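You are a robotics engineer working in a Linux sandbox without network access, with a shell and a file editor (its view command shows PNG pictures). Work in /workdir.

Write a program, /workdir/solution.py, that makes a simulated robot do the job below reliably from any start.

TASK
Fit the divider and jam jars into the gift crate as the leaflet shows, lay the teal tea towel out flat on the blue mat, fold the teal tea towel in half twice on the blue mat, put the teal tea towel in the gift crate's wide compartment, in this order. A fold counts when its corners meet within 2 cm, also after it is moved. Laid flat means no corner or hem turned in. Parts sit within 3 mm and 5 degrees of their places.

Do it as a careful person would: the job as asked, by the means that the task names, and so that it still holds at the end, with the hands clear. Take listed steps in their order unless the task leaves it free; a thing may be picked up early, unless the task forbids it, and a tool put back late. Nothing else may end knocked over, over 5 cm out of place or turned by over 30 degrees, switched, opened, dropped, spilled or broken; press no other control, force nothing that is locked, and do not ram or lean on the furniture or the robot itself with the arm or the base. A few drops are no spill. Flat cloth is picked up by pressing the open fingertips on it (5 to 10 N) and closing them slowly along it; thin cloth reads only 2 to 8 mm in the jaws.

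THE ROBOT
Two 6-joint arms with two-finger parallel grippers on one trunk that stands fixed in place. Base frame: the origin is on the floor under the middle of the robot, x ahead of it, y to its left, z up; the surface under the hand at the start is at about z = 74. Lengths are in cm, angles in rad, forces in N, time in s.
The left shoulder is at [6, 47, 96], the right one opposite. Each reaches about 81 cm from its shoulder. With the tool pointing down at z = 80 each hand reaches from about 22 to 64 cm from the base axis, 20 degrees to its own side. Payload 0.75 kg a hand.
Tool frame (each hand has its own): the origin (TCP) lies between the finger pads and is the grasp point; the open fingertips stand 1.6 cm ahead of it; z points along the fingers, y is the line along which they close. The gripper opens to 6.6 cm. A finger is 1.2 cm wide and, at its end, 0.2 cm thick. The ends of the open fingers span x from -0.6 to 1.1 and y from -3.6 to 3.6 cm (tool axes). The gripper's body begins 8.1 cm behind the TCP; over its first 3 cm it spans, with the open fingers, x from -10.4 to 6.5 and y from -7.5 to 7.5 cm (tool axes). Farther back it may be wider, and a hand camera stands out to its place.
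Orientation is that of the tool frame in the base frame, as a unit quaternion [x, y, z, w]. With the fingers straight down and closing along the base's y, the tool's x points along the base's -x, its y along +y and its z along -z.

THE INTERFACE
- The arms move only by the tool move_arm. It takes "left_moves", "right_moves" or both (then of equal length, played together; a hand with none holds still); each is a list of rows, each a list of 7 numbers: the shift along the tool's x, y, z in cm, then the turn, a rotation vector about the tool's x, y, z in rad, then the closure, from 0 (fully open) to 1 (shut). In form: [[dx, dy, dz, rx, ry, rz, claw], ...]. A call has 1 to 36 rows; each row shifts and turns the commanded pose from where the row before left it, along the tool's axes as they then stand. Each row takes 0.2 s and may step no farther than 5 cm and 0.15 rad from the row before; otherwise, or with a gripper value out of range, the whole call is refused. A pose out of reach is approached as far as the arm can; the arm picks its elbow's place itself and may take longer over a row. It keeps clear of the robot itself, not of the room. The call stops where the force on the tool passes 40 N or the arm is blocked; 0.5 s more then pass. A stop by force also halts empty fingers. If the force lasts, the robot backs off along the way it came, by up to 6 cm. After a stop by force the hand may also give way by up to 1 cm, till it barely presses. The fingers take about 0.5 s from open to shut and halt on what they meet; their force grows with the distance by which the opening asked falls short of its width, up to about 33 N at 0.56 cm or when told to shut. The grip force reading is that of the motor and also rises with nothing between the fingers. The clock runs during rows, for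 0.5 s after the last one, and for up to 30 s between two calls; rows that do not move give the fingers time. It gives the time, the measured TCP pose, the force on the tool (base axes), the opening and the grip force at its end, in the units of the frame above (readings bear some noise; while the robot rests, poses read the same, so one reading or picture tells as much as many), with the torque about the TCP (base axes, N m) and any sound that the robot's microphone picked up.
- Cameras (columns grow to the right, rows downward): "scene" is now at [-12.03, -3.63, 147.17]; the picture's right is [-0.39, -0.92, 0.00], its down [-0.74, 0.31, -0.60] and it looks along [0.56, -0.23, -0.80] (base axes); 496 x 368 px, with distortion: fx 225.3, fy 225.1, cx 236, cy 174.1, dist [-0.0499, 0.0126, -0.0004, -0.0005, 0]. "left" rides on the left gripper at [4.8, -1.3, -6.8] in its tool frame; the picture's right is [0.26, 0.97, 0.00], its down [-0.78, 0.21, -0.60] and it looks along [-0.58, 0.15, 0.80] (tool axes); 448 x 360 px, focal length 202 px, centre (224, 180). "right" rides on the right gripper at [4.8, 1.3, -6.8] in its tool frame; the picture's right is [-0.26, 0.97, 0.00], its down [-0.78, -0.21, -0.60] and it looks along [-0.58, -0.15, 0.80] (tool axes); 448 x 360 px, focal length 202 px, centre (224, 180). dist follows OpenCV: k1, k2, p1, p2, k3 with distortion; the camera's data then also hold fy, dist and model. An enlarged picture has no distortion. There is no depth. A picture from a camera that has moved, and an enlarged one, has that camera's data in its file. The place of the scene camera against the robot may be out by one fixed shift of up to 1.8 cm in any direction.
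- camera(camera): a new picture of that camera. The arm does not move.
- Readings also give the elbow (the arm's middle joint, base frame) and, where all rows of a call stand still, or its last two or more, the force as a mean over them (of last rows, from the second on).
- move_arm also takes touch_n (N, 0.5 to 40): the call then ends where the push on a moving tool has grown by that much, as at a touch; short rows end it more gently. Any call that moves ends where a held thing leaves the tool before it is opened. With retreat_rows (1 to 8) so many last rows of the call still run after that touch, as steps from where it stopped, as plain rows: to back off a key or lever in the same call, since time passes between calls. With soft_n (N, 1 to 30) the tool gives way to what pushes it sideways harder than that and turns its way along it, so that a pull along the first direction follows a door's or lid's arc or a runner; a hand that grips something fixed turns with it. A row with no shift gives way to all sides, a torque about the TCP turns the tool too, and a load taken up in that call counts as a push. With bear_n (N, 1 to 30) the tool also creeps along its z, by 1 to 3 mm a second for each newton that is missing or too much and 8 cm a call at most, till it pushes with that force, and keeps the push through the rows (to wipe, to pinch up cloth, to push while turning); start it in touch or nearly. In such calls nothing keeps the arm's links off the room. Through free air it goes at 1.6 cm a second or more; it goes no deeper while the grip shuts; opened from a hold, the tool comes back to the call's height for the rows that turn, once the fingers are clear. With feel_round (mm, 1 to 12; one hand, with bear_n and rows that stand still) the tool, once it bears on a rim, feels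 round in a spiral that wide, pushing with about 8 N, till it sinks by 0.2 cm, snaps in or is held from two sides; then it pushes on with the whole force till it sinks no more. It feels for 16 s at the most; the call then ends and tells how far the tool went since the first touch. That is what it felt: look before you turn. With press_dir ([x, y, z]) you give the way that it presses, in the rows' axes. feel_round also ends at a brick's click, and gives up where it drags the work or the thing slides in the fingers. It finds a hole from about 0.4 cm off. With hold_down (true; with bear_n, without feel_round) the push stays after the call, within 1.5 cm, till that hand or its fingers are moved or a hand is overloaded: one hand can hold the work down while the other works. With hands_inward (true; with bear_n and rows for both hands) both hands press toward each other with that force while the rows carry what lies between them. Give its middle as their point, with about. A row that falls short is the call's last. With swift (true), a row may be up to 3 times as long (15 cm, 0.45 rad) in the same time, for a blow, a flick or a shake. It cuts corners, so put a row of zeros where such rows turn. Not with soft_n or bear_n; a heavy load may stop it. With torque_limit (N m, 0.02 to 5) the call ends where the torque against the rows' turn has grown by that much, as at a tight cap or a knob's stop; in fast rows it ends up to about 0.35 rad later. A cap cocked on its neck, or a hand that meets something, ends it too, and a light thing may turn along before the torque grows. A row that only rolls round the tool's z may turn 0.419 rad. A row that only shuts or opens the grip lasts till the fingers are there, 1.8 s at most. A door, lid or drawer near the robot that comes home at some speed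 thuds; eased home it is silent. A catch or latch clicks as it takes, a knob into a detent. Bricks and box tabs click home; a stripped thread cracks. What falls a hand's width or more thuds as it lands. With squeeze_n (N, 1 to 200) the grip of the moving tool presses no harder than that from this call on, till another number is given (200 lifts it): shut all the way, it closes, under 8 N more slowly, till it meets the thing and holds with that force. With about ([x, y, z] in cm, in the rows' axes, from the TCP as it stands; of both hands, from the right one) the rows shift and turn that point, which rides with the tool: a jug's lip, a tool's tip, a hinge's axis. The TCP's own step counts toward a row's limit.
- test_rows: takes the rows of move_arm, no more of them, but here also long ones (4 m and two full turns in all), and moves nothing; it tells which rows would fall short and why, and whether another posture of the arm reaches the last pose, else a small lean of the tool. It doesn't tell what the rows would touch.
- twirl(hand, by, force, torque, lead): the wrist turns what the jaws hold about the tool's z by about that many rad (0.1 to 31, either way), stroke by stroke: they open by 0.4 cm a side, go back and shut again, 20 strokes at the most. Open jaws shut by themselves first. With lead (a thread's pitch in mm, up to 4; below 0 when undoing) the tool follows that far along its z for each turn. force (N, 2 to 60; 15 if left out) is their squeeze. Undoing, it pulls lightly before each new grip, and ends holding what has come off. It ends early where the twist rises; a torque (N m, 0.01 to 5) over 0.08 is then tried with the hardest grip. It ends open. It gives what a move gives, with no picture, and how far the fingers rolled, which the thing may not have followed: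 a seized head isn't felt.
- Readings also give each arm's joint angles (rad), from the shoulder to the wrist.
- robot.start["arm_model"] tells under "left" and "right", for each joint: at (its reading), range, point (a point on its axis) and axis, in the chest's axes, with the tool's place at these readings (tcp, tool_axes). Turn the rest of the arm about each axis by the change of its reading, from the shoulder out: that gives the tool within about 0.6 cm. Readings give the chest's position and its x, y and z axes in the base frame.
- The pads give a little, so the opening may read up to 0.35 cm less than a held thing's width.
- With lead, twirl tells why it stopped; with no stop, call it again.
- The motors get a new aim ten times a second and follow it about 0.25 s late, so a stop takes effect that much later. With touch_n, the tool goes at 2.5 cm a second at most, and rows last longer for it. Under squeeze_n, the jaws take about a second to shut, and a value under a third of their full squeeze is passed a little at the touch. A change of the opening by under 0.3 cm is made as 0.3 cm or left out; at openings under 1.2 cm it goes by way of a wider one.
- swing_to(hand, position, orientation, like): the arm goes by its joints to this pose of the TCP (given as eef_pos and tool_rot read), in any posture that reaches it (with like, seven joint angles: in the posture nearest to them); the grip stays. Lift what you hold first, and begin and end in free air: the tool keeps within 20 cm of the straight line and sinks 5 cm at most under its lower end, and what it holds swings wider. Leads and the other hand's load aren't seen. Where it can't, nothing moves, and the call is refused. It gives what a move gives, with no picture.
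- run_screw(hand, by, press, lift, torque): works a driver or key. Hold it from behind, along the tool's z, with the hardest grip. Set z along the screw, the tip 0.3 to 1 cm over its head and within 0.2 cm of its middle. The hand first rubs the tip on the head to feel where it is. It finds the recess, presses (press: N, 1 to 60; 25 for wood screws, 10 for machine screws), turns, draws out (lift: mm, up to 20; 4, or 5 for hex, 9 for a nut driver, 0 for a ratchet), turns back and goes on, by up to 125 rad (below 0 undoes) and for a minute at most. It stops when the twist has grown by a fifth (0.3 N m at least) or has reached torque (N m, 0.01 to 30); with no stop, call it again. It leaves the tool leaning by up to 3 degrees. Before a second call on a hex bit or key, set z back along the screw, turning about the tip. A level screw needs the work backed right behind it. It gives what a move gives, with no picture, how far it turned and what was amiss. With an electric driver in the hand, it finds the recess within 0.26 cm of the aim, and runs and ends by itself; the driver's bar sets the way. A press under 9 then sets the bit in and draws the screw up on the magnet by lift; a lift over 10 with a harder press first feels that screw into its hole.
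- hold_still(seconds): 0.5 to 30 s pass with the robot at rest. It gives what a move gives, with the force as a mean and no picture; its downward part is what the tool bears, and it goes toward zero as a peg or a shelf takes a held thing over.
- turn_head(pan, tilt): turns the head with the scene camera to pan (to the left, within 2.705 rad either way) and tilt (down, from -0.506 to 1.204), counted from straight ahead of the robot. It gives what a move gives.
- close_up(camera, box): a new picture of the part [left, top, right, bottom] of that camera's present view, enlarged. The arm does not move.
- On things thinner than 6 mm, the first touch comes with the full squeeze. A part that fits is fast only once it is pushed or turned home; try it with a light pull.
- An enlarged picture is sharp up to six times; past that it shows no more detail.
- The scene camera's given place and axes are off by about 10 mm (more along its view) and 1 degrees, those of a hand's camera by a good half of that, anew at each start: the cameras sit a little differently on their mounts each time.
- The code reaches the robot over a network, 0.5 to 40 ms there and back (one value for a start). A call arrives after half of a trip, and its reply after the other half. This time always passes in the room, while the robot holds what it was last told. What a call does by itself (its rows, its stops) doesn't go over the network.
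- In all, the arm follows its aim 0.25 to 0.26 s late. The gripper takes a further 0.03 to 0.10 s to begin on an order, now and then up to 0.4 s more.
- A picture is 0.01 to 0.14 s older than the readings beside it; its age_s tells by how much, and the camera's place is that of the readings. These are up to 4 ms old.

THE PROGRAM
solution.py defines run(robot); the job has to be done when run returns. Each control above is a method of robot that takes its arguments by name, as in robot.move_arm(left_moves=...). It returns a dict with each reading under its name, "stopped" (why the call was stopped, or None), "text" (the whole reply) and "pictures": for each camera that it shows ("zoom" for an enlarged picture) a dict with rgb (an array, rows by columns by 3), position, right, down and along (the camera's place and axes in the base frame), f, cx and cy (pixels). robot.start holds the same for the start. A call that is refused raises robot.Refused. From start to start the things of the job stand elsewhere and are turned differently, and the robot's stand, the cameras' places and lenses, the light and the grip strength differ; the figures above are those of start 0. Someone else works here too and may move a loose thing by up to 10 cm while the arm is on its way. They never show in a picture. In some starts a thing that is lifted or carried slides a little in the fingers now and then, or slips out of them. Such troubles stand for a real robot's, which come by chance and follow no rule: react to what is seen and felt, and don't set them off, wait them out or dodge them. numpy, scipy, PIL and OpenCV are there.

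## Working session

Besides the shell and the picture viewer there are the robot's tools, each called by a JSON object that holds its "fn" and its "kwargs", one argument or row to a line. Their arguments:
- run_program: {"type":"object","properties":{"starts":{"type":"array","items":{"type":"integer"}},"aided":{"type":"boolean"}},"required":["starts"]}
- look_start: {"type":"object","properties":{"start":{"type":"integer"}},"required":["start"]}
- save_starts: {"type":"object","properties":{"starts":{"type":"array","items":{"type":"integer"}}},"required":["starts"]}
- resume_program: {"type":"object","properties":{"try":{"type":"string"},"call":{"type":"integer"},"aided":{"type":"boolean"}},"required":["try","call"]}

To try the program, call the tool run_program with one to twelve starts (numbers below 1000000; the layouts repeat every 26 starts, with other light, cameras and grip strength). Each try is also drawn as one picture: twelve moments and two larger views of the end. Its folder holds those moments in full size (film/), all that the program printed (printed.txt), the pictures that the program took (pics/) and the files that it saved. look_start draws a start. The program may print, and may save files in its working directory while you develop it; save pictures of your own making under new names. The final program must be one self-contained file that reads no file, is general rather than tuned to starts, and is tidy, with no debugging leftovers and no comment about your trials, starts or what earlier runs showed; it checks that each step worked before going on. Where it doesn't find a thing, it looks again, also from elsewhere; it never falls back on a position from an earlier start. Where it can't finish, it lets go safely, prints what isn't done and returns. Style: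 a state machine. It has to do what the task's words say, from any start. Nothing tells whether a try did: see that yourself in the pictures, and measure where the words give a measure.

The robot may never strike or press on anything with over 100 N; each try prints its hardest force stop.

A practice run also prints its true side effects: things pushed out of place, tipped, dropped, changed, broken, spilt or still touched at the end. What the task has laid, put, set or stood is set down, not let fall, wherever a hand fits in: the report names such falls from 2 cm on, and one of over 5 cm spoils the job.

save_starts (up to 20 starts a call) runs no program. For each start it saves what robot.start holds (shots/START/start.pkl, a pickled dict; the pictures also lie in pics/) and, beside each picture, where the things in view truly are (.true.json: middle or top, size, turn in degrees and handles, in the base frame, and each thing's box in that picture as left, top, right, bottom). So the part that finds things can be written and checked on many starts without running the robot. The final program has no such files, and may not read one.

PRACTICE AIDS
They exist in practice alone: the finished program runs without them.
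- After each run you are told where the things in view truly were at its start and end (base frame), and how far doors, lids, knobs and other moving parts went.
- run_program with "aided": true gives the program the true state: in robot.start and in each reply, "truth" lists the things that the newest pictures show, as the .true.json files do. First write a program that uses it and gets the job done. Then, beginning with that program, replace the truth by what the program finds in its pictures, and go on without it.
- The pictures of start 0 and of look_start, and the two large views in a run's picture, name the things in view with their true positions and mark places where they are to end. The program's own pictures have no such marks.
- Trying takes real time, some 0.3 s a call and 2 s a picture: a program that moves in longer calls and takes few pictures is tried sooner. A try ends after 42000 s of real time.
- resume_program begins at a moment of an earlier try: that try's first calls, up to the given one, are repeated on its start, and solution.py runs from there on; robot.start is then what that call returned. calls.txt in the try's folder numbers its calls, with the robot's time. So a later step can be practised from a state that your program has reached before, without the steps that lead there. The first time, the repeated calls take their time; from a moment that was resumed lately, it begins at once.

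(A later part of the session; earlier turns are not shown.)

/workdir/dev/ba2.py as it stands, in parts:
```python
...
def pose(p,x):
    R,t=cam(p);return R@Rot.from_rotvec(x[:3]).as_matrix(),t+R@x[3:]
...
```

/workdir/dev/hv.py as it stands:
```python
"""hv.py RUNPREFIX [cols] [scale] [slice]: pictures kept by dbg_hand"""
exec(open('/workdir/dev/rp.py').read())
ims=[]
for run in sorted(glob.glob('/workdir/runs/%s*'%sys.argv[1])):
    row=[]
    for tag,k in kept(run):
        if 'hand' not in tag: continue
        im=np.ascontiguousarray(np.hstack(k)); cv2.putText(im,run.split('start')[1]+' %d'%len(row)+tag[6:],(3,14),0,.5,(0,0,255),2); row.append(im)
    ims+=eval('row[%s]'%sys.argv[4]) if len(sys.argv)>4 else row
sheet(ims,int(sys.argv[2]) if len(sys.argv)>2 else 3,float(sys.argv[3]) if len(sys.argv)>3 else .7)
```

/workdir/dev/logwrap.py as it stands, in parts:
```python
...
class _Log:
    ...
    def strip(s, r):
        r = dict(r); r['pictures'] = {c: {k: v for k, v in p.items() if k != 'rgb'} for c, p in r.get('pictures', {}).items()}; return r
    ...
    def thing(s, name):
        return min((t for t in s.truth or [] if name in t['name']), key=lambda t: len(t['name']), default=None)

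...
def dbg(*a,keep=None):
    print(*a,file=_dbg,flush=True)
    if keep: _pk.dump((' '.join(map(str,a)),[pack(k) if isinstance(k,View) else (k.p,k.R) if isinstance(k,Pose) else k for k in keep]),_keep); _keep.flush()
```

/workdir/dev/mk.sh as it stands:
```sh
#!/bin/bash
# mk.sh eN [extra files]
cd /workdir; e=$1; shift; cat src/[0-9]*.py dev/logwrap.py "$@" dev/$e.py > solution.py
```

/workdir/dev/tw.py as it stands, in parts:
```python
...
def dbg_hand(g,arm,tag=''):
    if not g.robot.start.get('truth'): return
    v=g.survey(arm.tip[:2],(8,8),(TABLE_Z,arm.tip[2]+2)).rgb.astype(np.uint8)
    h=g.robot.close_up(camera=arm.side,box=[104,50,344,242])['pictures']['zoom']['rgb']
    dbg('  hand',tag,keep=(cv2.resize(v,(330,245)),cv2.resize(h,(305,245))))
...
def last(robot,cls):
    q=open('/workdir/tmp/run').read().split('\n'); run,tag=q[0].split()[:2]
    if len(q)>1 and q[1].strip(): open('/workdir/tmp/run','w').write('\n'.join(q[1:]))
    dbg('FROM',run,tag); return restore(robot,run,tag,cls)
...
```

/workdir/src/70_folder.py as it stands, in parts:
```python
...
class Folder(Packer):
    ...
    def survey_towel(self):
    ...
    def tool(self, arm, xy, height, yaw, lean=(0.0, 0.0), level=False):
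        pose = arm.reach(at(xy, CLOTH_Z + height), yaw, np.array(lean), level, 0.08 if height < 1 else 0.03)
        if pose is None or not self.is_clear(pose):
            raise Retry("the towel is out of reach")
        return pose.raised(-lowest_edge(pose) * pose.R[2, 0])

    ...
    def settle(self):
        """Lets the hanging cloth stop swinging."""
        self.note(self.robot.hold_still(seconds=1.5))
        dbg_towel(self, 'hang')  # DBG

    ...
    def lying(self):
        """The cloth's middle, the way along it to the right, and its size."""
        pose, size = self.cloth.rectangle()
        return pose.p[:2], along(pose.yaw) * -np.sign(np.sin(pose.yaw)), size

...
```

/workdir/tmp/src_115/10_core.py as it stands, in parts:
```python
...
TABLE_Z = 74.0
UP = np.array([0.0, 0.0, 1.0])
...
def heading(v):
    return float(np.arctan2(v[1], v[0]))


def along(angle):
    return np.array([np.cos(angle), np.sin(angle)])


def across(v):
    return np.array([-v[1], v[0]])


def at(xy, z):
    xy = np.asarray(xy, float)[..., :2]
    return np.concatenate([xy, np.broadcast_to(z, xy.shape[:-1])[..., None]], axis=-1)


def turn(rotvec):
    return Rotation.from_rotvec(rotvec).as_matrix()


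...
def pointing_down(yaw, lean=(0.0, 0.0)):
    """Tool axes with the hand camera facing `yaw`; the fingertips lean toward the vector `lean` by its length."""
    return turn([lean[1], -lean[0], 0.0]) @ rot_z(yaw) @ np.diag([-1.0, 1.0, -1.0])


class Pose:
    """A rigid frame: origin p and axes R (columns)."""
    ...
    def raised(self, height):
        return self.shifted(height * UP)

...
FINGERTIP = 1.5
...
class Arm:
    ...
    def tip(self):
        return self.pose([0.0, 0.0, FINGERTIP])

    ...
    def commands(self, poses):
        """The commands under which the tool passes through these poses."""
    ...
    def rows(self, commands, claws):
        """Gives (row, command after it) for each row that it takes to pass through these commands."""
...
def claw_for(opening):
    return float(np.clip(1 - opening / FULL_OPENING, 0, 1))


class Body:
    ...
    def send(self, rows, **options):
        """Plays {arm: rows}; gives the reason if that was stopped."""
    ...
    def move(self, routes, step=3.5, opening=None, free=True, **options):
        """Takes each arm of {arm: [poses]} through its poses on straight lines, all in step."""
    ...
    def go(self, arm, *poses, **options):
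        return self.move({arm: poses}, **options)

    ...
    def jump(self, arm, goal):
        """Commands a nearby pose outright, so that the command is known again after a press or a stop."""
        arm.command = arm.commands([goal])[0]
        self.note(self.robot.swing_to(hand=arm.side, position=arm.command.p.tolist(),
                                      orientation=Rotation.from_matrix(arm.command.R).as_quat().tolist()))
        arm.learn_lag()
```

View /workdir/tmp/m.png

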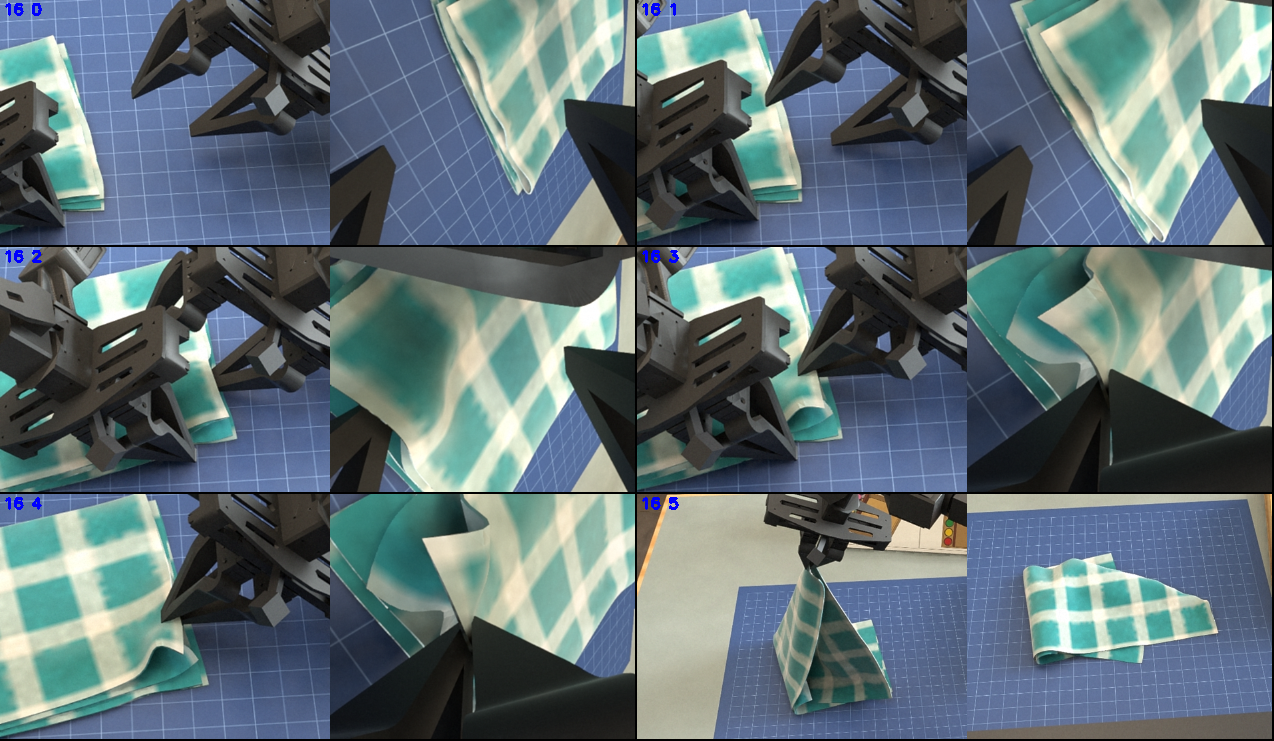

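```bash
cd /workdir && cat > dev/e69.py <<'E'
def run(robot):
    inset,keys=a=eval(open('/workdir/tmp/run').readline().split(None,2)[2]); g,_=last(robot,Job); dbg('ARGS',a)
    g.survey_towel(); arm=g.right
    middle,way,size=g.lying(); yaw=heading(across(way)); inward=-way
    edge=middle+way*size[0]/2-along(yaw)*(size[1]/2-inset)
    def P(s,h,roll,w):
        R=turn(np.cross(at(inward, 0), UP) * roll) @ pointing_down(yaw); up=R[:,1]*np.sign(R[:2,1]@inward)
        return Pose(at(edge+s*inward,TABLE_Z+.1+h)+up*w/2-FINGERTIP*R[:,2],R)
    def show():
        dbg_hand(g,arm); t=g.robot.thing('towel')
        print(arm.width,min((arm.pose([0,s*arm.width/2,1.6]) for s in(-1,1)),key=lambda p:p[1]),str(t['own_corners']).replace(' ',''))
    first=P(*keys[0])
    g.go(arm,first.raised(9),first.raised(3),opening=keys[0][3]); g.go(arm,first.raised(.9),step=1.0)
    c0=arm.command; part=[keys[0]]*7+list(np.linspace(keys[0],keys[1],8))
    g.send({arm:arm.rows([Pose(c0.p+P(*x).p-first.p,c0.R) for x in part],[claw_for(x[3]) for x in part])},bear_n=3,press_dir=(c0.R.T@-UP).tolist())
    arm.command=arm.command.raised(-1.2); show()
    for a,b in zip(keys[1:],keys[2:]):
        part=list(np.linspace(a,b,9)[1:])+[b]*2*(b[3]==0)
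        g.send({arm:arm.rows(arm.commands([P(*x) for x in part]),[claw_for(x[3]) for x in part])}); show()
    g.jump(arm,arm.pose.raised(1)); spot=arm.tip[:2]
    g.move({arm:[g.tool(arm,spot-back*way,height,yaw,-l*way) for back,height,l in ((0,4,.7),(2,12,.3),(4,22,0),(4,28,0))]},step=1.5); g.settle()
    for l in open('dbg.txt'):
        if 'hang' in l or 'STOP' in l: print(re.sub(r'box \[\[.*?\]\] ','',l).strip()[:170])
E
bash dev/mk.sh e69 dev/tw.py; cat > tmp/run <<'E'
115_start16 266 (9.5,[(-1.5,0,.2,6),(1.5,0,.2,6),(3.5,1.5,.3,6),(4.5,2,.85,5),(7,.8,.85,5),(7,1,.85,0)])
E
```

```text
(no output)
```

{"fn": "resume_program", "kwargs": {
  "try": "115_start16",
  "call": 266,
  "aided": true
}}

```text
start 16: the program ran to its end; ended at 429 s after 24 calls; force stops 0; side effects: none; picture: runs/139_start16/film.png
truly, at the start (base frame, cm): crate divider middle [47.0, -41.7, 77.0], turned -99.0 degrees; strawberry jam jar middle [49.7, -54.1, 78.0], turned -99.0 degrees; quince jam jar middle [54.9, -48.3, 78.0], turned -99.0 degrees; gooseberry jam jar middle [40.8, -52.7, 78.0], turned -99.0 degrees; rhubarb jam jar middle [37.5, -45.7, 78.0], turned -99.0 degrees; blackberry jam jar middle [46.2, -47.0, 78.0], turned -99.0 degrees; teal tea towel middle [42.2, 23.7, 75.5], its own corners [[54.1, 9.9, 74.1], [63.2, 24.4, 74.1], [23.0, 20.7, 74.1], [32.5, 12.0, 74.1]], 37% lying open; blue mat top [40.0, -2.0, 74.0], turned -90.0 degrees; gift crate's wide compartment top [46.1, -47.7, 74.6], turned -99.0 degrees; gift crate middle [46.6, -44.2, 76.1], turned -99.0 degrees
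truly, at the end (base frame, cm): crate divider middle [47.6, -36.5, 77.0], turned -98.0 degrees; strawberry jam jar middle [37.9, -31.4, 78.0], turned -98.0 degrees; quince jam jar middle [42.9, -32.2, 78.0], turned -99.0 degrees; gooseberry jam jar middle [48.2, -33.1, 78.0], turned -99.0 degrees; rhubarb jam jar middle [53.3, -33.8, 78.0], turned -98.0 degrees; blackberry jam jar middle [58.6, -34.6, 78.0], turned -98.0 degrees; teal tea towel middle [37.4, 6.9, 74.4], its own corners [[30.0, 3.8, 74.8], [29.9, 2.6, 76.3], [28.9, -3.9, 74.3], [28.8, -4.2, 74.1]], 27% lying open; blue mat top [40.0, -2.0, 74.0], turned -90.0 degrees; gift crate's wide compartment top [46.1, -47.5, 74.6], turned -98.0 degrees
6.02 [38.25 -4.83 73.99] [[30.4,-4.7,74.7],[30.3,-5.0,74.5],[29.4,-4.6,74.3],[29.3,-5.0,74.1]]
5.96 [37.72 -1.79 75.97] [[30.2,-2.8,76.7],[30.1,-3.2,76.5],[29.3,-3.3,75.9],[29.3,-3.8,75.5]]
4.96 [37.85 -1.04 76.5 ] [[30.2,-1.7,77.7],[30.2,-2.1,77.5],[29.3,-2.4,77.0],[29.3,-3.0,76.8]]
4.95 [37.9   1.65 75.4 ] [[30.2,4.1,75.1],[30.3,3.1,76.3],[29.4,1.9,76.7],[29.5,1.3,77.6]]
0.0 [37.76  1.64 75.34] [[30.1,3.9,74.8],[30.2,2.8,76.4],[29.3,1.3,76.6],[29.3,0.3,77.7]]
T 24 hang w 2.51 0.0 top 76.3 open 0.27 [[30.0, 3.8, 74.8], [29.9, 2.6, 76.3], [28.9, -3.9, 74.3], [28.8, -4.2, 74.1]] gaps [1.9, 0.4, 8.1, 6.9, 7.8, 7.2]
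```

```bash
cd /workdir && rm tmp/m.png; python3 dev/hv.py '139_start16' 2 1.0
```

```text
(no output)
```

View /workdir/tmp/m.png

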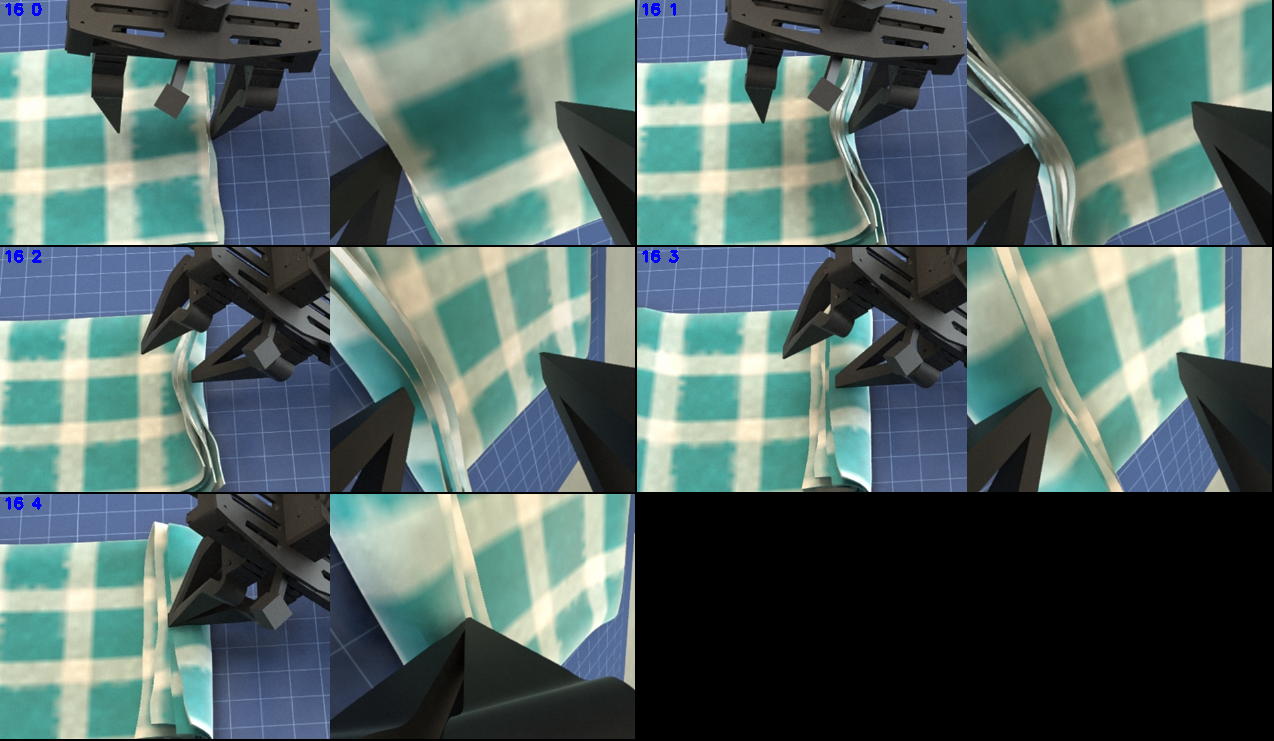

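```bash
cd /workdir && cat dev/e69.py && cat dev/mk.sh && wc -l src/*.py && cat dev/tw.py | head -80
```

```text
def run(robot):
    inset,keys=a=eval(open('/workdir/tmp/run').readline().split(None,2)[2]); g,_=last(robot,Job); dbg('ARGS',a)
    g.survey_towel(); arm=g.right
    middle,way,size=g.lying(); yaw=heading(across(way)); inward=-way
    edge=middle+way*size[0]/2-along(yaw)*(size[1]/2-inset)
    def P(s,h,roll,w):
        R=turn(np.cross(at(inward, 0), UP) * roll) @ pointing_down(yaw); up=R[:,1]*np.sign(R[:2,1]@inward)
        return Pose(at(edge+s*inward,TABLE_Z+.1+h)+up*w/2-FINGERTIP*R[:,2],R)
    def show():
        dbg_hand(g,arm); t=g.robot.thing('towel')
        print(arm.width,min((arm.pose([0,s*arm.width/2,1.6]) for s in(-1,1)),key=lambda p:p[1]),str(t['own_corners']).replace(' ',''))
    first=P(*keys[0])
    g.go(arm,first.raised(9),first.raised(3),opening=keys[0][3]); g.go(arm,first.raised(.9),step=1.0)
    c0=arm.command; part=[keys[0]]*7+list(np.linspace(keys[0],keys[1],8))
    g.send({arm:arm.rows([Pose(c0.p+P(*x).p-first.p,c0.R) for x in part],[claw_for(x[3]) for x in part])},bear_n=3,press_dir=(c0.R.T@-UP).tolist())
    arm.command=arm.command.raised(-1.2); show()
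    for a,b in zip(keys[1:],keys[2:]):
        part=list(np.linspace(a,b,9)[1:])+[b]*2*(b[3]==0)
        g.send({arm:arm.rows(arm.commands([P(*x) for x in part]),[claw_for(x[3]) for x in part])}); show()
    g.jump(arm,arm.pose.raised(1)); spot=arm.tip[:2]
    g.move({arm:[g.tool(arm,spot-back*way,height,yaw,-l*way) for back,height,l in ((0,4,.7),(2,12,.3),(4,22,0),(4,28,0))]},step=1.5); g.settle()
    for l in open('dbg.txt'):
        if 'hang' in l or 'STOP' in l: print(re.sub(r'box \[\[.*?\]\] ','',l).strip()[:170])
#!/bin/bash
# mk.sh eN [extra files]
cd /workdir; e=$1; shift; cat src/[0-9]*.py dev/logwrap.py "$@" dev/$e.py > solution.py
  322 src/10_core.py
  160 src/20_vision.py
   92 src/30_rig.py
  243 src/40_crate_vision.py
  240 src/50_packer.py
  135 src/60_towel_vision.py
  368 src/70_folder.py
   86 src/90_main.py
 1646 total
def truth_towel(g):
    t=g.robot.thing('towel'); return t and np.array(t['own_corners'])
def dbg_towel(g,tag,pic=True):
    if not g.robot.start.get('truth'): return
    if pic: g.survey(*(((45,0),(25,35)) if g.right.tip[1]>-30 or g.right.width>1 else (g.crate.p[:2],(20,20))),(TABLE_Z,TABLE_Z+25*(tag in('hang',))))
    t=g.robot.thing('towel')
    if t: dbg('T',g.robot.n,tag,'w',g.left.width,g.right.width,'top',t['top_z'],'open',t['lies_open'],*(['box',t['corners']] if t['lies_open']<.33 else []),t['own_corners'],'gaps',gaps(t['own_corners']))
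def gaps(c):
    return [g for g in (round(dist(c[i],c[j]),1) for i,j in((0,1),(2,3),(0,3),(1,2),(0,2),(1,3))) if g<15]
def dbg_cloth(g):
    C=g.cloth; P,size=C.rectangle()
    dbg('  rect',P.p[:2],round(P.yaw,2),size,'flaw %.2f'%C.flaw(P,size),keep=(C.top.astype(np.uint8),C.points[0,0],C.outline,truth_towel(g)))
def see2(g,tag):
    g.survey_towel(); dbg_towel(g,tag,False); snap(g,'see%d'%g.robot.n); dbg_cloth(g)
def boot(robot,cls):
    r=_Log(robot); g=cls(r); g.park(opening=6.6); g.aim_head(-0.05)
    for a in g.arms: g.calibrate(a); g.park(a)
    g.recentre(); g.survey_crate(); return g
def see(g,tag):
    C=g.survey_towel(); dbg_towel(g,tag,False); snap(g,'see%d'%g.robot.n); oc=truth_towel(g)
    P,size=C.rectangle(); Q,_=C.rectangle(TOWEL)
    dbg('  rect',P.p[:2],round(P.yaw,2),size,'flaw %.2f %.2f'%(C.flaw(P,size),C.flaw(Q,TOWEL)),keep=(C.top.astype(np.uint8),C.points[0,0],C.outline,oc)); dbg('  view',keep=(_last[0],g.mat,C.points[[0,-1],[0,-1]],oc))
    name=lambda c:'' if oc is None else '%d/%.1f'%(np.argmin(np.linalg.norm(oc[:,:2]-c.p,axis=1)),np.linalg.norm(oc[:,:2]-c.p,axis=1).min())
    pairs=g.corner_pairs()
    dbg('  pairs',[('%.2f'%s,name(a),name(b)) for s,a,b in pairs[:3]])
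    return pairs
def dbg_hand(g,arm,tag=''):
    if not g.robot.start.get('truth'): return
    v=g.survey(arm.tip[:2],(8,8),(TABLE_Z,arm.tip[2]+2)).rgb.astype(np.uint8)
    h=g.robot.close_up(camera=arm.side,box=[104,50,344,242])['pictures']['zoom']['rgb']
    dbg('  hand',tag,keep=(cv2.resize(v,(330,245)),cv2.resize(h,(305,245))))
def _plain(o):
    if isinstance(o,np.ndarray) or o is None or isinstance(o,(str,int,float,bool,np.generic)): return o
    if isinstance(o,(list,tuple)): return type(o)(map(_plain,o))
    if isinstance(o,dict): return {k:_plain(v) for k,v in o.items() if k!='pictures'}
    return ('@obj',type(o).__name__,{k:('@arm',v.side) if k=='arm' else _plain(v) for k,v in o.__dict__.items() if k not in('robot','arms')})
def _live(o,g=None):
    if isinstance(o,tuple) and o and isinstance(o[0],str) and o[0]=='@arm': return getattr(g,o[1])
    if isinstance(o,tuple) and o and isinstance(o[0],str) and o[0]=='@obj':
        c=globals()[o[1]]; x=c.__new__(c); x.__dict__.update({k:_live(v,g) for k,v in o[2].items()}); return x
    if isinstance(o,(list,tuple)): return type(o)(_live(v,g) for v in o)
    if isinstance(o,dict): return {k:_live(v,g) for k,v in o.items()}
    return o
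def snap(g,tag,*extra):
    c,g.cloth=g.cloth,None; _pk.dump((_plain(g),_plain(extra)),open(f'snap_{tag}.pkl','wb')); g.cloth=c; dbg('SNAP',tag,'call',g.robot.n)
def restore(robot,run,tag,cls):
    s,extra=_pk.load(open(f'/workdir/runs/{run}/snap_{tag}.pkl','rb')); g=_live(s); g.__class__=cls; g.robot=_Log(robot); g.arms=(g.left,g.right)
    g.robot.start=dict(g.robot.start,truth=g.robot.start.get('truth') or [1]); return (g,*_live(extra,g))
def variant():
    p='/workdir/tmp/variant'; n=int(open(p).read()); open(p,'w').write(str(n+1)); dbg('VARIANT',n); return n

_last=[None]; _sv=Rig.survey
def _survey(s,*a,**k):
    v=_sv(s,*a,**k); _last[0]=v; return v
Rig.survey=_survey

def dbg_crate(g):
    v=g.survey(g.crate.p[:2],(18,18),(TABLE_Z,TABLE_Z+7)); dbg_towel(g,'stowed',False)
    R=g.right; c=g.crate([WIDE_X,0,0]); g.go(R,R.reach(at(c[:2]-[8,0],TABLE_Z+22),0,(-.3,0)),opening=6.6); h=g.look(R)
    dbg('  hand','crate',keep=(cv2.resize(v.rgb.astype(np.uint8),(330,245)),cv2.resize(h.rgb.astype(np.uint8),(305,245)))); dbg('  crateviews',keep=(v,h,g.crate))
    t=g.robot.thing('towel')
    if t: dbg('T local',g.crate.inv()(np.array(t['own_corners']+t['corners'])).round(1).tolist())
def last(robot,cls):
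    q=open('/workdir/tmp/run').read().split('\n'); run,tag=q[0].split()[:2]
    if len(q)>1 and q[1].strip(): open('/workdir/tmp/run','w').write('\n'.join(q[1:]))
    dbg('FROM',run,tag); return restore(robot,run,tag,cls)
def dbg_state(g,state):
    dbg('STATE',state,g.robot.n); snap(g,'%d'%g.robot.n,state)
_st=Folder.survey_towel
def _survey_towel(g,*a,**k):
    C=_st(g,*a,**k); dbg_towel(g,'see',False); dbg_cloth(g); dbg('  edges',*[np.round(e,1) for e in C.edges()]); dbg('  view',keep=(_last[0],g.mat,C.points[[0,-1],[0,-1]],truth_towel(g))); return C
Folder.survey_towel=_survey_towel
```

```bash
cd /workdir && cat src/10_core.py
```

```text
import itertools
import re

import cv2
import numpy as np
from scipy import ndimage
from scipy.optimize import least_squares, linear_sum_assignment
from scipy.spatial.transform import Rotation

TABLE_Z = 74.0
UP = np.array([0.0, 0.0, 1.0])


class Retry(Exception):
    """A step did not work; the state machine decides what to try next."""


# ---------------------------------------------------------------- geometry

def unit(v):
    v = np.asarray(v, float)
    return v / (np.linalg.norm(v, axis=-1, keepdims=True) + 1e-12)


def dist(a, b):
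    return float(np.linalg.norm(np.subtract(a, b)))


def wrap(angle):
    return (angle + np.pi) % (2 * np.pi) - np.pi


def heading(v):
    return float(np.arctan2(v[1], v[0]))


def along(angle):
    return np.array([np.cos(angle), np.sin(angle)])


def across(v):
    return np.array([-v[1], v[0]])


def at(xy, z):
    xy = np.asarray(xy, float)[..., :2]
    return np.concatenate([xy, np.broadcast_to(z, xy.shape[:-1])[..., None]], axis=-1)


def turn(rotvec):
    return Rotation.from_rotvec(rotvec).as_matrix()


def rotvec_of(matrix):
    return Rotation.from_matrix(matrix).as_rotvec()


def rot_y(angle):
    c, s = np.cos(angle), np.sin(angle)
    return np.array([[c, 0, s], [0, 1, 0], [-s, 0, c]])


def rot_z(angle):
    c, s = np.cos(angle), np.sin(angle)
    return np.array([[c, -s, 0], [s, c, 0], [0, 0, 1]])


def pointing_down(yaw, lean=(0.0, 0.0)):
    """Tool axes with the hand camera facing `yaw`; the fingertips lean toward the vector `lean` by its length."""
    return turn([lean[1], -lean[0], 0.0]) @ rot_z(yaw) @ np.diag([-1.0, 1.0, -1.0])


class Pose:
    """A rigid frame: origin p and axes R (columns)."""

    def __init__(self, p=(0.0, 0.0, 0.0), R=np.eye(3)):
        self.p, self.R = np.array(p, float), np.array(R, float)

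    def __matmul__(self, other):
        return Pose(self.p + self.R @ other.p, self.R @ other.R)

    def __call__(self, points):
        return np.asarray(points, float) @ self.R.T + self.p

    def inv(self):
        return Pose(-self.R.T @ self.p, self.R.T)

    def shifted(self, by):
        return Pose(self.p + by, self.R)

    def raised(self, height):
        return self.shifted(height * UP)

    def nudged(self, x):
        """This frame turned by x[:3] and shifted by x[3:], both in its own axes."""
        return self @ Pose(x[3:], turn(x[:3]))

    def offset_from(self, other):
        d = other.inv() @ self
        return np.r_[rotvec_of(d.R), d.p]

    @property
    def yaw(self):
        return heading(self.R[:, 0])


# ---------------------------------------------------------------- arms

UPPER_ARM = np.array([5.955, 0.0, 30.0])
FOREARM, HAND_LENGTH = 30.0, 19.97
FINGERTIP = 1.5
FULL_OPENING = 6.6
JOINT_LOW = np.array([-2.9, -1.7, 0.50, -2.0, 0.15, -3.0])
JOINT_HIGH = np.array([2.9, 1.18, 3.0, 2.0, 2.14, 3.0])
JOINT_FRICTION = np.array([0.0025, 0.019, 0.007, 0.0025, 0.004, 0.0035])
JOINT_SAG = np.array([0.0, -0.025, -0.005, 0.0, 0.0, 0.0])
MAX_LEAN = 0.7
MAX_ROWS = 36


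class Arm:
    """Kinematics and state of one arm. Its joints trail the command by sag and friction, which it learns and leads."""

    def __init__(self, side, start):
        self.side = side
        model = start["arm_model"][side]
        self.shoulder = np.add(start["chest position"], model["point"][1])
        mirror = np.sign(model["axis"][0][2])
        self.signs = np.array([mirror, 1, 1, mirror, 1, mirror])
        self.claw = 0.0
        self.offsets, self.base, self.mount = np.zeros(6), np.zeros(3), None
        self.read(start)
        self.goal = self.command = self.reading
        self.way, self.lag = np.zeros(6), np.c_[JOINT_SAG, JOINT_FRICTION]
        self.doubt = np.array([np.diag([0.01, 0.3 * f]) ** 2 for f in JOINT_FRICTION])

    def forward(self, q):
        upper = rot_z(q[0]) @ rot_y(q[1])
        fore = upper @ rot_y(q[2])
        R = fore @ rot_z(q[3]) @ rot_y(q[4]) @ rot_z(q[5])
        return Pose(self.shoulder + self.base + upper @ UPPER_ARM + FOREARM * fore[:, 2] + HAND_LENGTH * R[:, 2], R)

    def inverse(self, pose):
        w = pose.p - HAND_LENGTH * pose.R[:, 2] - self.shoulder - self.base
        upper, crank = np.linalg.norm(UPPER_ARM), np.arctan2(UPPER_ARM[0], UPPER_ARM[2])
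        bend = np.arccos(np.clip((w @ w - upper ** 2 - FOREARM ** 2) / (2 * upper * FOREARM), -1, 1))
        lift = np.arctan2(np.hypot(w[0], w[1]), w[2]) - np.arctan2(FOREARM * np.sin(bend),
                                                                   upper + FOREARM * np.cos(bend))
        q = [heading(w), lift - crank, bend + crank]
        m = (rot_z(q[0]) @ rot_y(q[1] + q[2])).T @ pose.R
        return np.array(q + [np.arctan2(m[1, 2], m[0, 2]), np.arccos(np.clip(m[2, 2], -1, 1)),
                             np.arctan2(m[2, 1], -m[2, 0])])

    def margin(self, pose):
        """How far (rad) the nearest joint stays from its end at this pose; below zero it is out of reach."""
        q = self.inverse(pose) - self.offsets
        return float(np.minimum(q - JOINT_LOW, JOINT_HIGH - q).min())

    def true_pose(self, q, reading):
        """Where the tool is at these motor readings, once the joints' offsets are allowed for."""
        return self.forward(q + self.offsets).shifted(reading.p - self.forward(q).p + self.base)

    def read(self, reply):
        self.q = np.delete(reply[self.side + "_joint angles"], 2) * self.signs
        self.reading = Pose(reply[self.side + "_eef_pos"], self.forward(self.q).R)
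        self.pose = self.true_pose(self.q, self.reading)
        self.width = reply[self.side + "_width"]
        self.force = np.array(reply[self.side + "_ft_force"])

    @property
    def tip(self):
        return self.pose([0.0, 0.0, FINGERTIP])

    @property
    def yaw(self):
        return heading(-self.pose.R[:, 0])

    def reach(self, tip, yaw, lean=(0.0, 0.0), level=False, margin=0.03):
        """The pose with the fingertips at `tip`, leaning outward as far as the reach needs (None if it is too far).

        With `level` it leans only about the closing line, so that both fingertips stay at one height."""
        way = unit(np.subtract(tip, self.shoulder)[:2])
        if level:
            way = along(yaw) * np.sign(along(yaw) @ way)
        for more in np.arange(0.0, MAX_LEAN, 0.02):
            R = pointing_down(yaw, more * way + lean)
            pose = Pose(tip - FINGERTIP * R[:, 2], R)
            if self.margin(pose) > margin and self.inverse(pose)[2] > np.interp(more, [0, 0.35, 0.6], [1.1, 1.0, 0.6]):
                return pose
        return None

    def loads(self):
        """The factors on each joint's sag and friction at the goal; the shoulder's grow with the reach."""
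        factors = np.c_[np.ones(6), self.way]
        extension = dist(self.goal([0, 0, -12])[:2], self.shoulder[:2]) / 50
        factors[1] *= [extension, 0.3 + 0.7 * extension]
        return factors

    def learn_lag(self):
        """After a move through free air: a Kalman update of each joint's sag and friction from what it fell short by."""
        h = self.loads()
        ph = np.einsum("jab,jb->ja", self.doubt, h)
        gain = ph / (np.sum(ph * h, axis=1) + 0.002 ** 2)[:, None]
        self.lag = self.lag + gain * (self.inverse(self.goal) - self.inverse(self.pose))[:, None]
        self.doubt = self.doubt - gain[:, :, None] * ph[:, None]

    def line(self, a, b, count):
        """Poses on the straight line from a to b, turning the way the joints would."""
        qa, qb = self.inverse(a), self.inverse(b)
        return [Pose(a.p + t * (b.p - a.p), self.forward(qa + t * (qb - qa)).R)
                for t in np.arange(1, count + 1) / count]

    def steps(self, a, b, step):
        spin = np.abs(self.inverse(b) - self.inverse(a))
        angle = max(np.linalg.norm(rotvec_of(a.R.T @ b.R)), spin[5] - spin[0])
        return max(1, int(np.ceil(max(dist(a.p, b.p) / step, angle / min(0.11, 0.06 * step)))))

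    def commands(self, poses):
        """The commands under which the tool passes through these poses."""
        commands, q = [], self.inverse(self.pose)
        self.doubt = self.doubt + np.diag([0.0015 + 0.0002 * dist(self.pose.p, poses[-1].p), 0.0]) ** 2
        for self.goal in poses:
            need = self.inverse(self.goal) - q
            self.way = np.where(np.abs(need) > 0.001, np.sign(need), self.way)
            q = q + need
            commands.append(self.forward(q - self.offsets + np.sum(self.lag * self.loads(), axis=1)).shifted(-self.base))
        return commands

    def rows(self, commands, claws):
        """Gives (row, command after it) for each row that it takes to pass through these commands."""
        rows, here = [], self.command
        for there, claw in zip(commands, claws):
            x = there.offset_from(here)
            parts = int(max(np.linalg.norm(x[:3]) / 0.149, np.linalg.norm(x[3:]) / 4.95)) + 1
            for k in range(parts):
                row = [*turn(-x[:3] * k / parts) @ x[3:] / parts, *x[:3] / parts, claw]
                rows.append(([float(v) for v in row], here.nudged(x * (k + 1) / parts)))
            here = there
        return rows


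def claw_for(opening):
    return float(np.clip(1 - opening / FULL_OPENING, 0, 1))


class Body:
    """The robot's two arms and head."""

    def __init__(self, robot):
        self.robot = robot
        self.left, self.right = Arm("left", robot.start), Arm("right", robot.start)
        self.arms = (self.left, self.right)
        self.reply = robot.start

    def note(self, reply):
        self.reply = reply
        for arm in self.arms:
            arm.read(reply)
        return reply

    def send(self, rows, **options):
        """Plays {arm: rows}; gives the reason if that was stopped."""
        count = max(len(r) for r in rows.values())
        rows = {arm: r + [([0.0] * 6 + r[-1][0][6:], r[-1][1])] * (count - len(r)) for arm, r in rows.items()}
        done = 0
        while done < count:
            part = {arm: r[done:done + MAX_ROWS] for arm, r in rows.items()}
            stopped = self.note(self.robot.move_arm(**{arm.side + "_moves": [row for row, _ in r]
                                                       for arm, r in part.items()}, **options))["stopped"]
            row = re.search(r"row (\d+)", stopped or "")
            played = int(row.group(1)) if row else min(MAX_ROWS, count - done)
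            for arm, r in part.items():
                before = r[played - 2][1] if played > 1 else arm.command
                arm.claw, arm.command = r[played - 1][0][6], r[played - 1][1]
                if stopped:
                    way = unit(arm.command.p - before.p)
                    arm.command = arm.command.shifted(way * (way @ (arm.reading.p - arm.command.p)))
            if stopped:
                dbg('STOP', stopped[:110], [arm.width for arm in rows])  # DBG
            if stopped and "left the tool" not in stopped:
                return stopped
            done += played
        return None

    def move(self, routes, step=3.5, opening=None, free=True, **options):
        """Takes each arm of {arm: [poses]} through its poses on straight lines, all in step."""
        paths = {arm: [] for arm in routes}
        last = {arm: arm.pose for arm in routes}
        for goals in zip(*routes.values()):
            count = max(arm.steps(last[arm], goal, step) for arm, goal in zip(routes, goals))
            for arm, goal in zip(routes, goals):
                paths[arm] += arm.line(last[arm], goal, count)
                last[arm] = goal
        stopped = self.send({arm: arm.rows(arm.commands(path),
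                                           itertools.repeat(arm.claw if opening is None else claw_for(opening)))
                             for arm, path in paths.items()}, **options)
        if free and not stopped:
            for arm in routes:
                arm.learn_lag()
        return stopped

    def go(self, arm, *poses, **options):
        return self.move({arm: poses}, **options)

    def grip(self, arms, opening, count=1, wait=0, **options):
        """Brings the fingers to this opening over `count` rows."""
        claws = {arm: [*np.linspace(arm.claw, claw_for(opening), count + 1)[1:], *[claw_for(opening)] * wait]
                 for arm in arms}
        return self.send({arm: arm.rows([arm.command] * len(c), c) for arm, c in claws.items()}, **options)

    def press(self, arm, force, shifts, openings):
        """Bears down with this force while the tool passes through the shifts and the fingers through the openings."""
        start = arm.command
        rows = arm.rows([start.shifted(shift) for shift in shifts], [claw_for(w) for w in openings])
        return self.send({arm: rows}, bear_n=force, press_dir=(start.R.T @ -UP).tolist())

    def jump(self, arm, goal):
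        """Commands a nearby pose outright, so that the command is known again after a press or a stop."""
        arm.command = arm.commands([goal])[0]
        self.note(self.robot.swing_to(hand=arm.side, position=arm.command.p.tolist(),
                                      orientation=Rotation.from_matrix(arm.command.R).as_quat().tolist()))
        arm.learn_lag()
```

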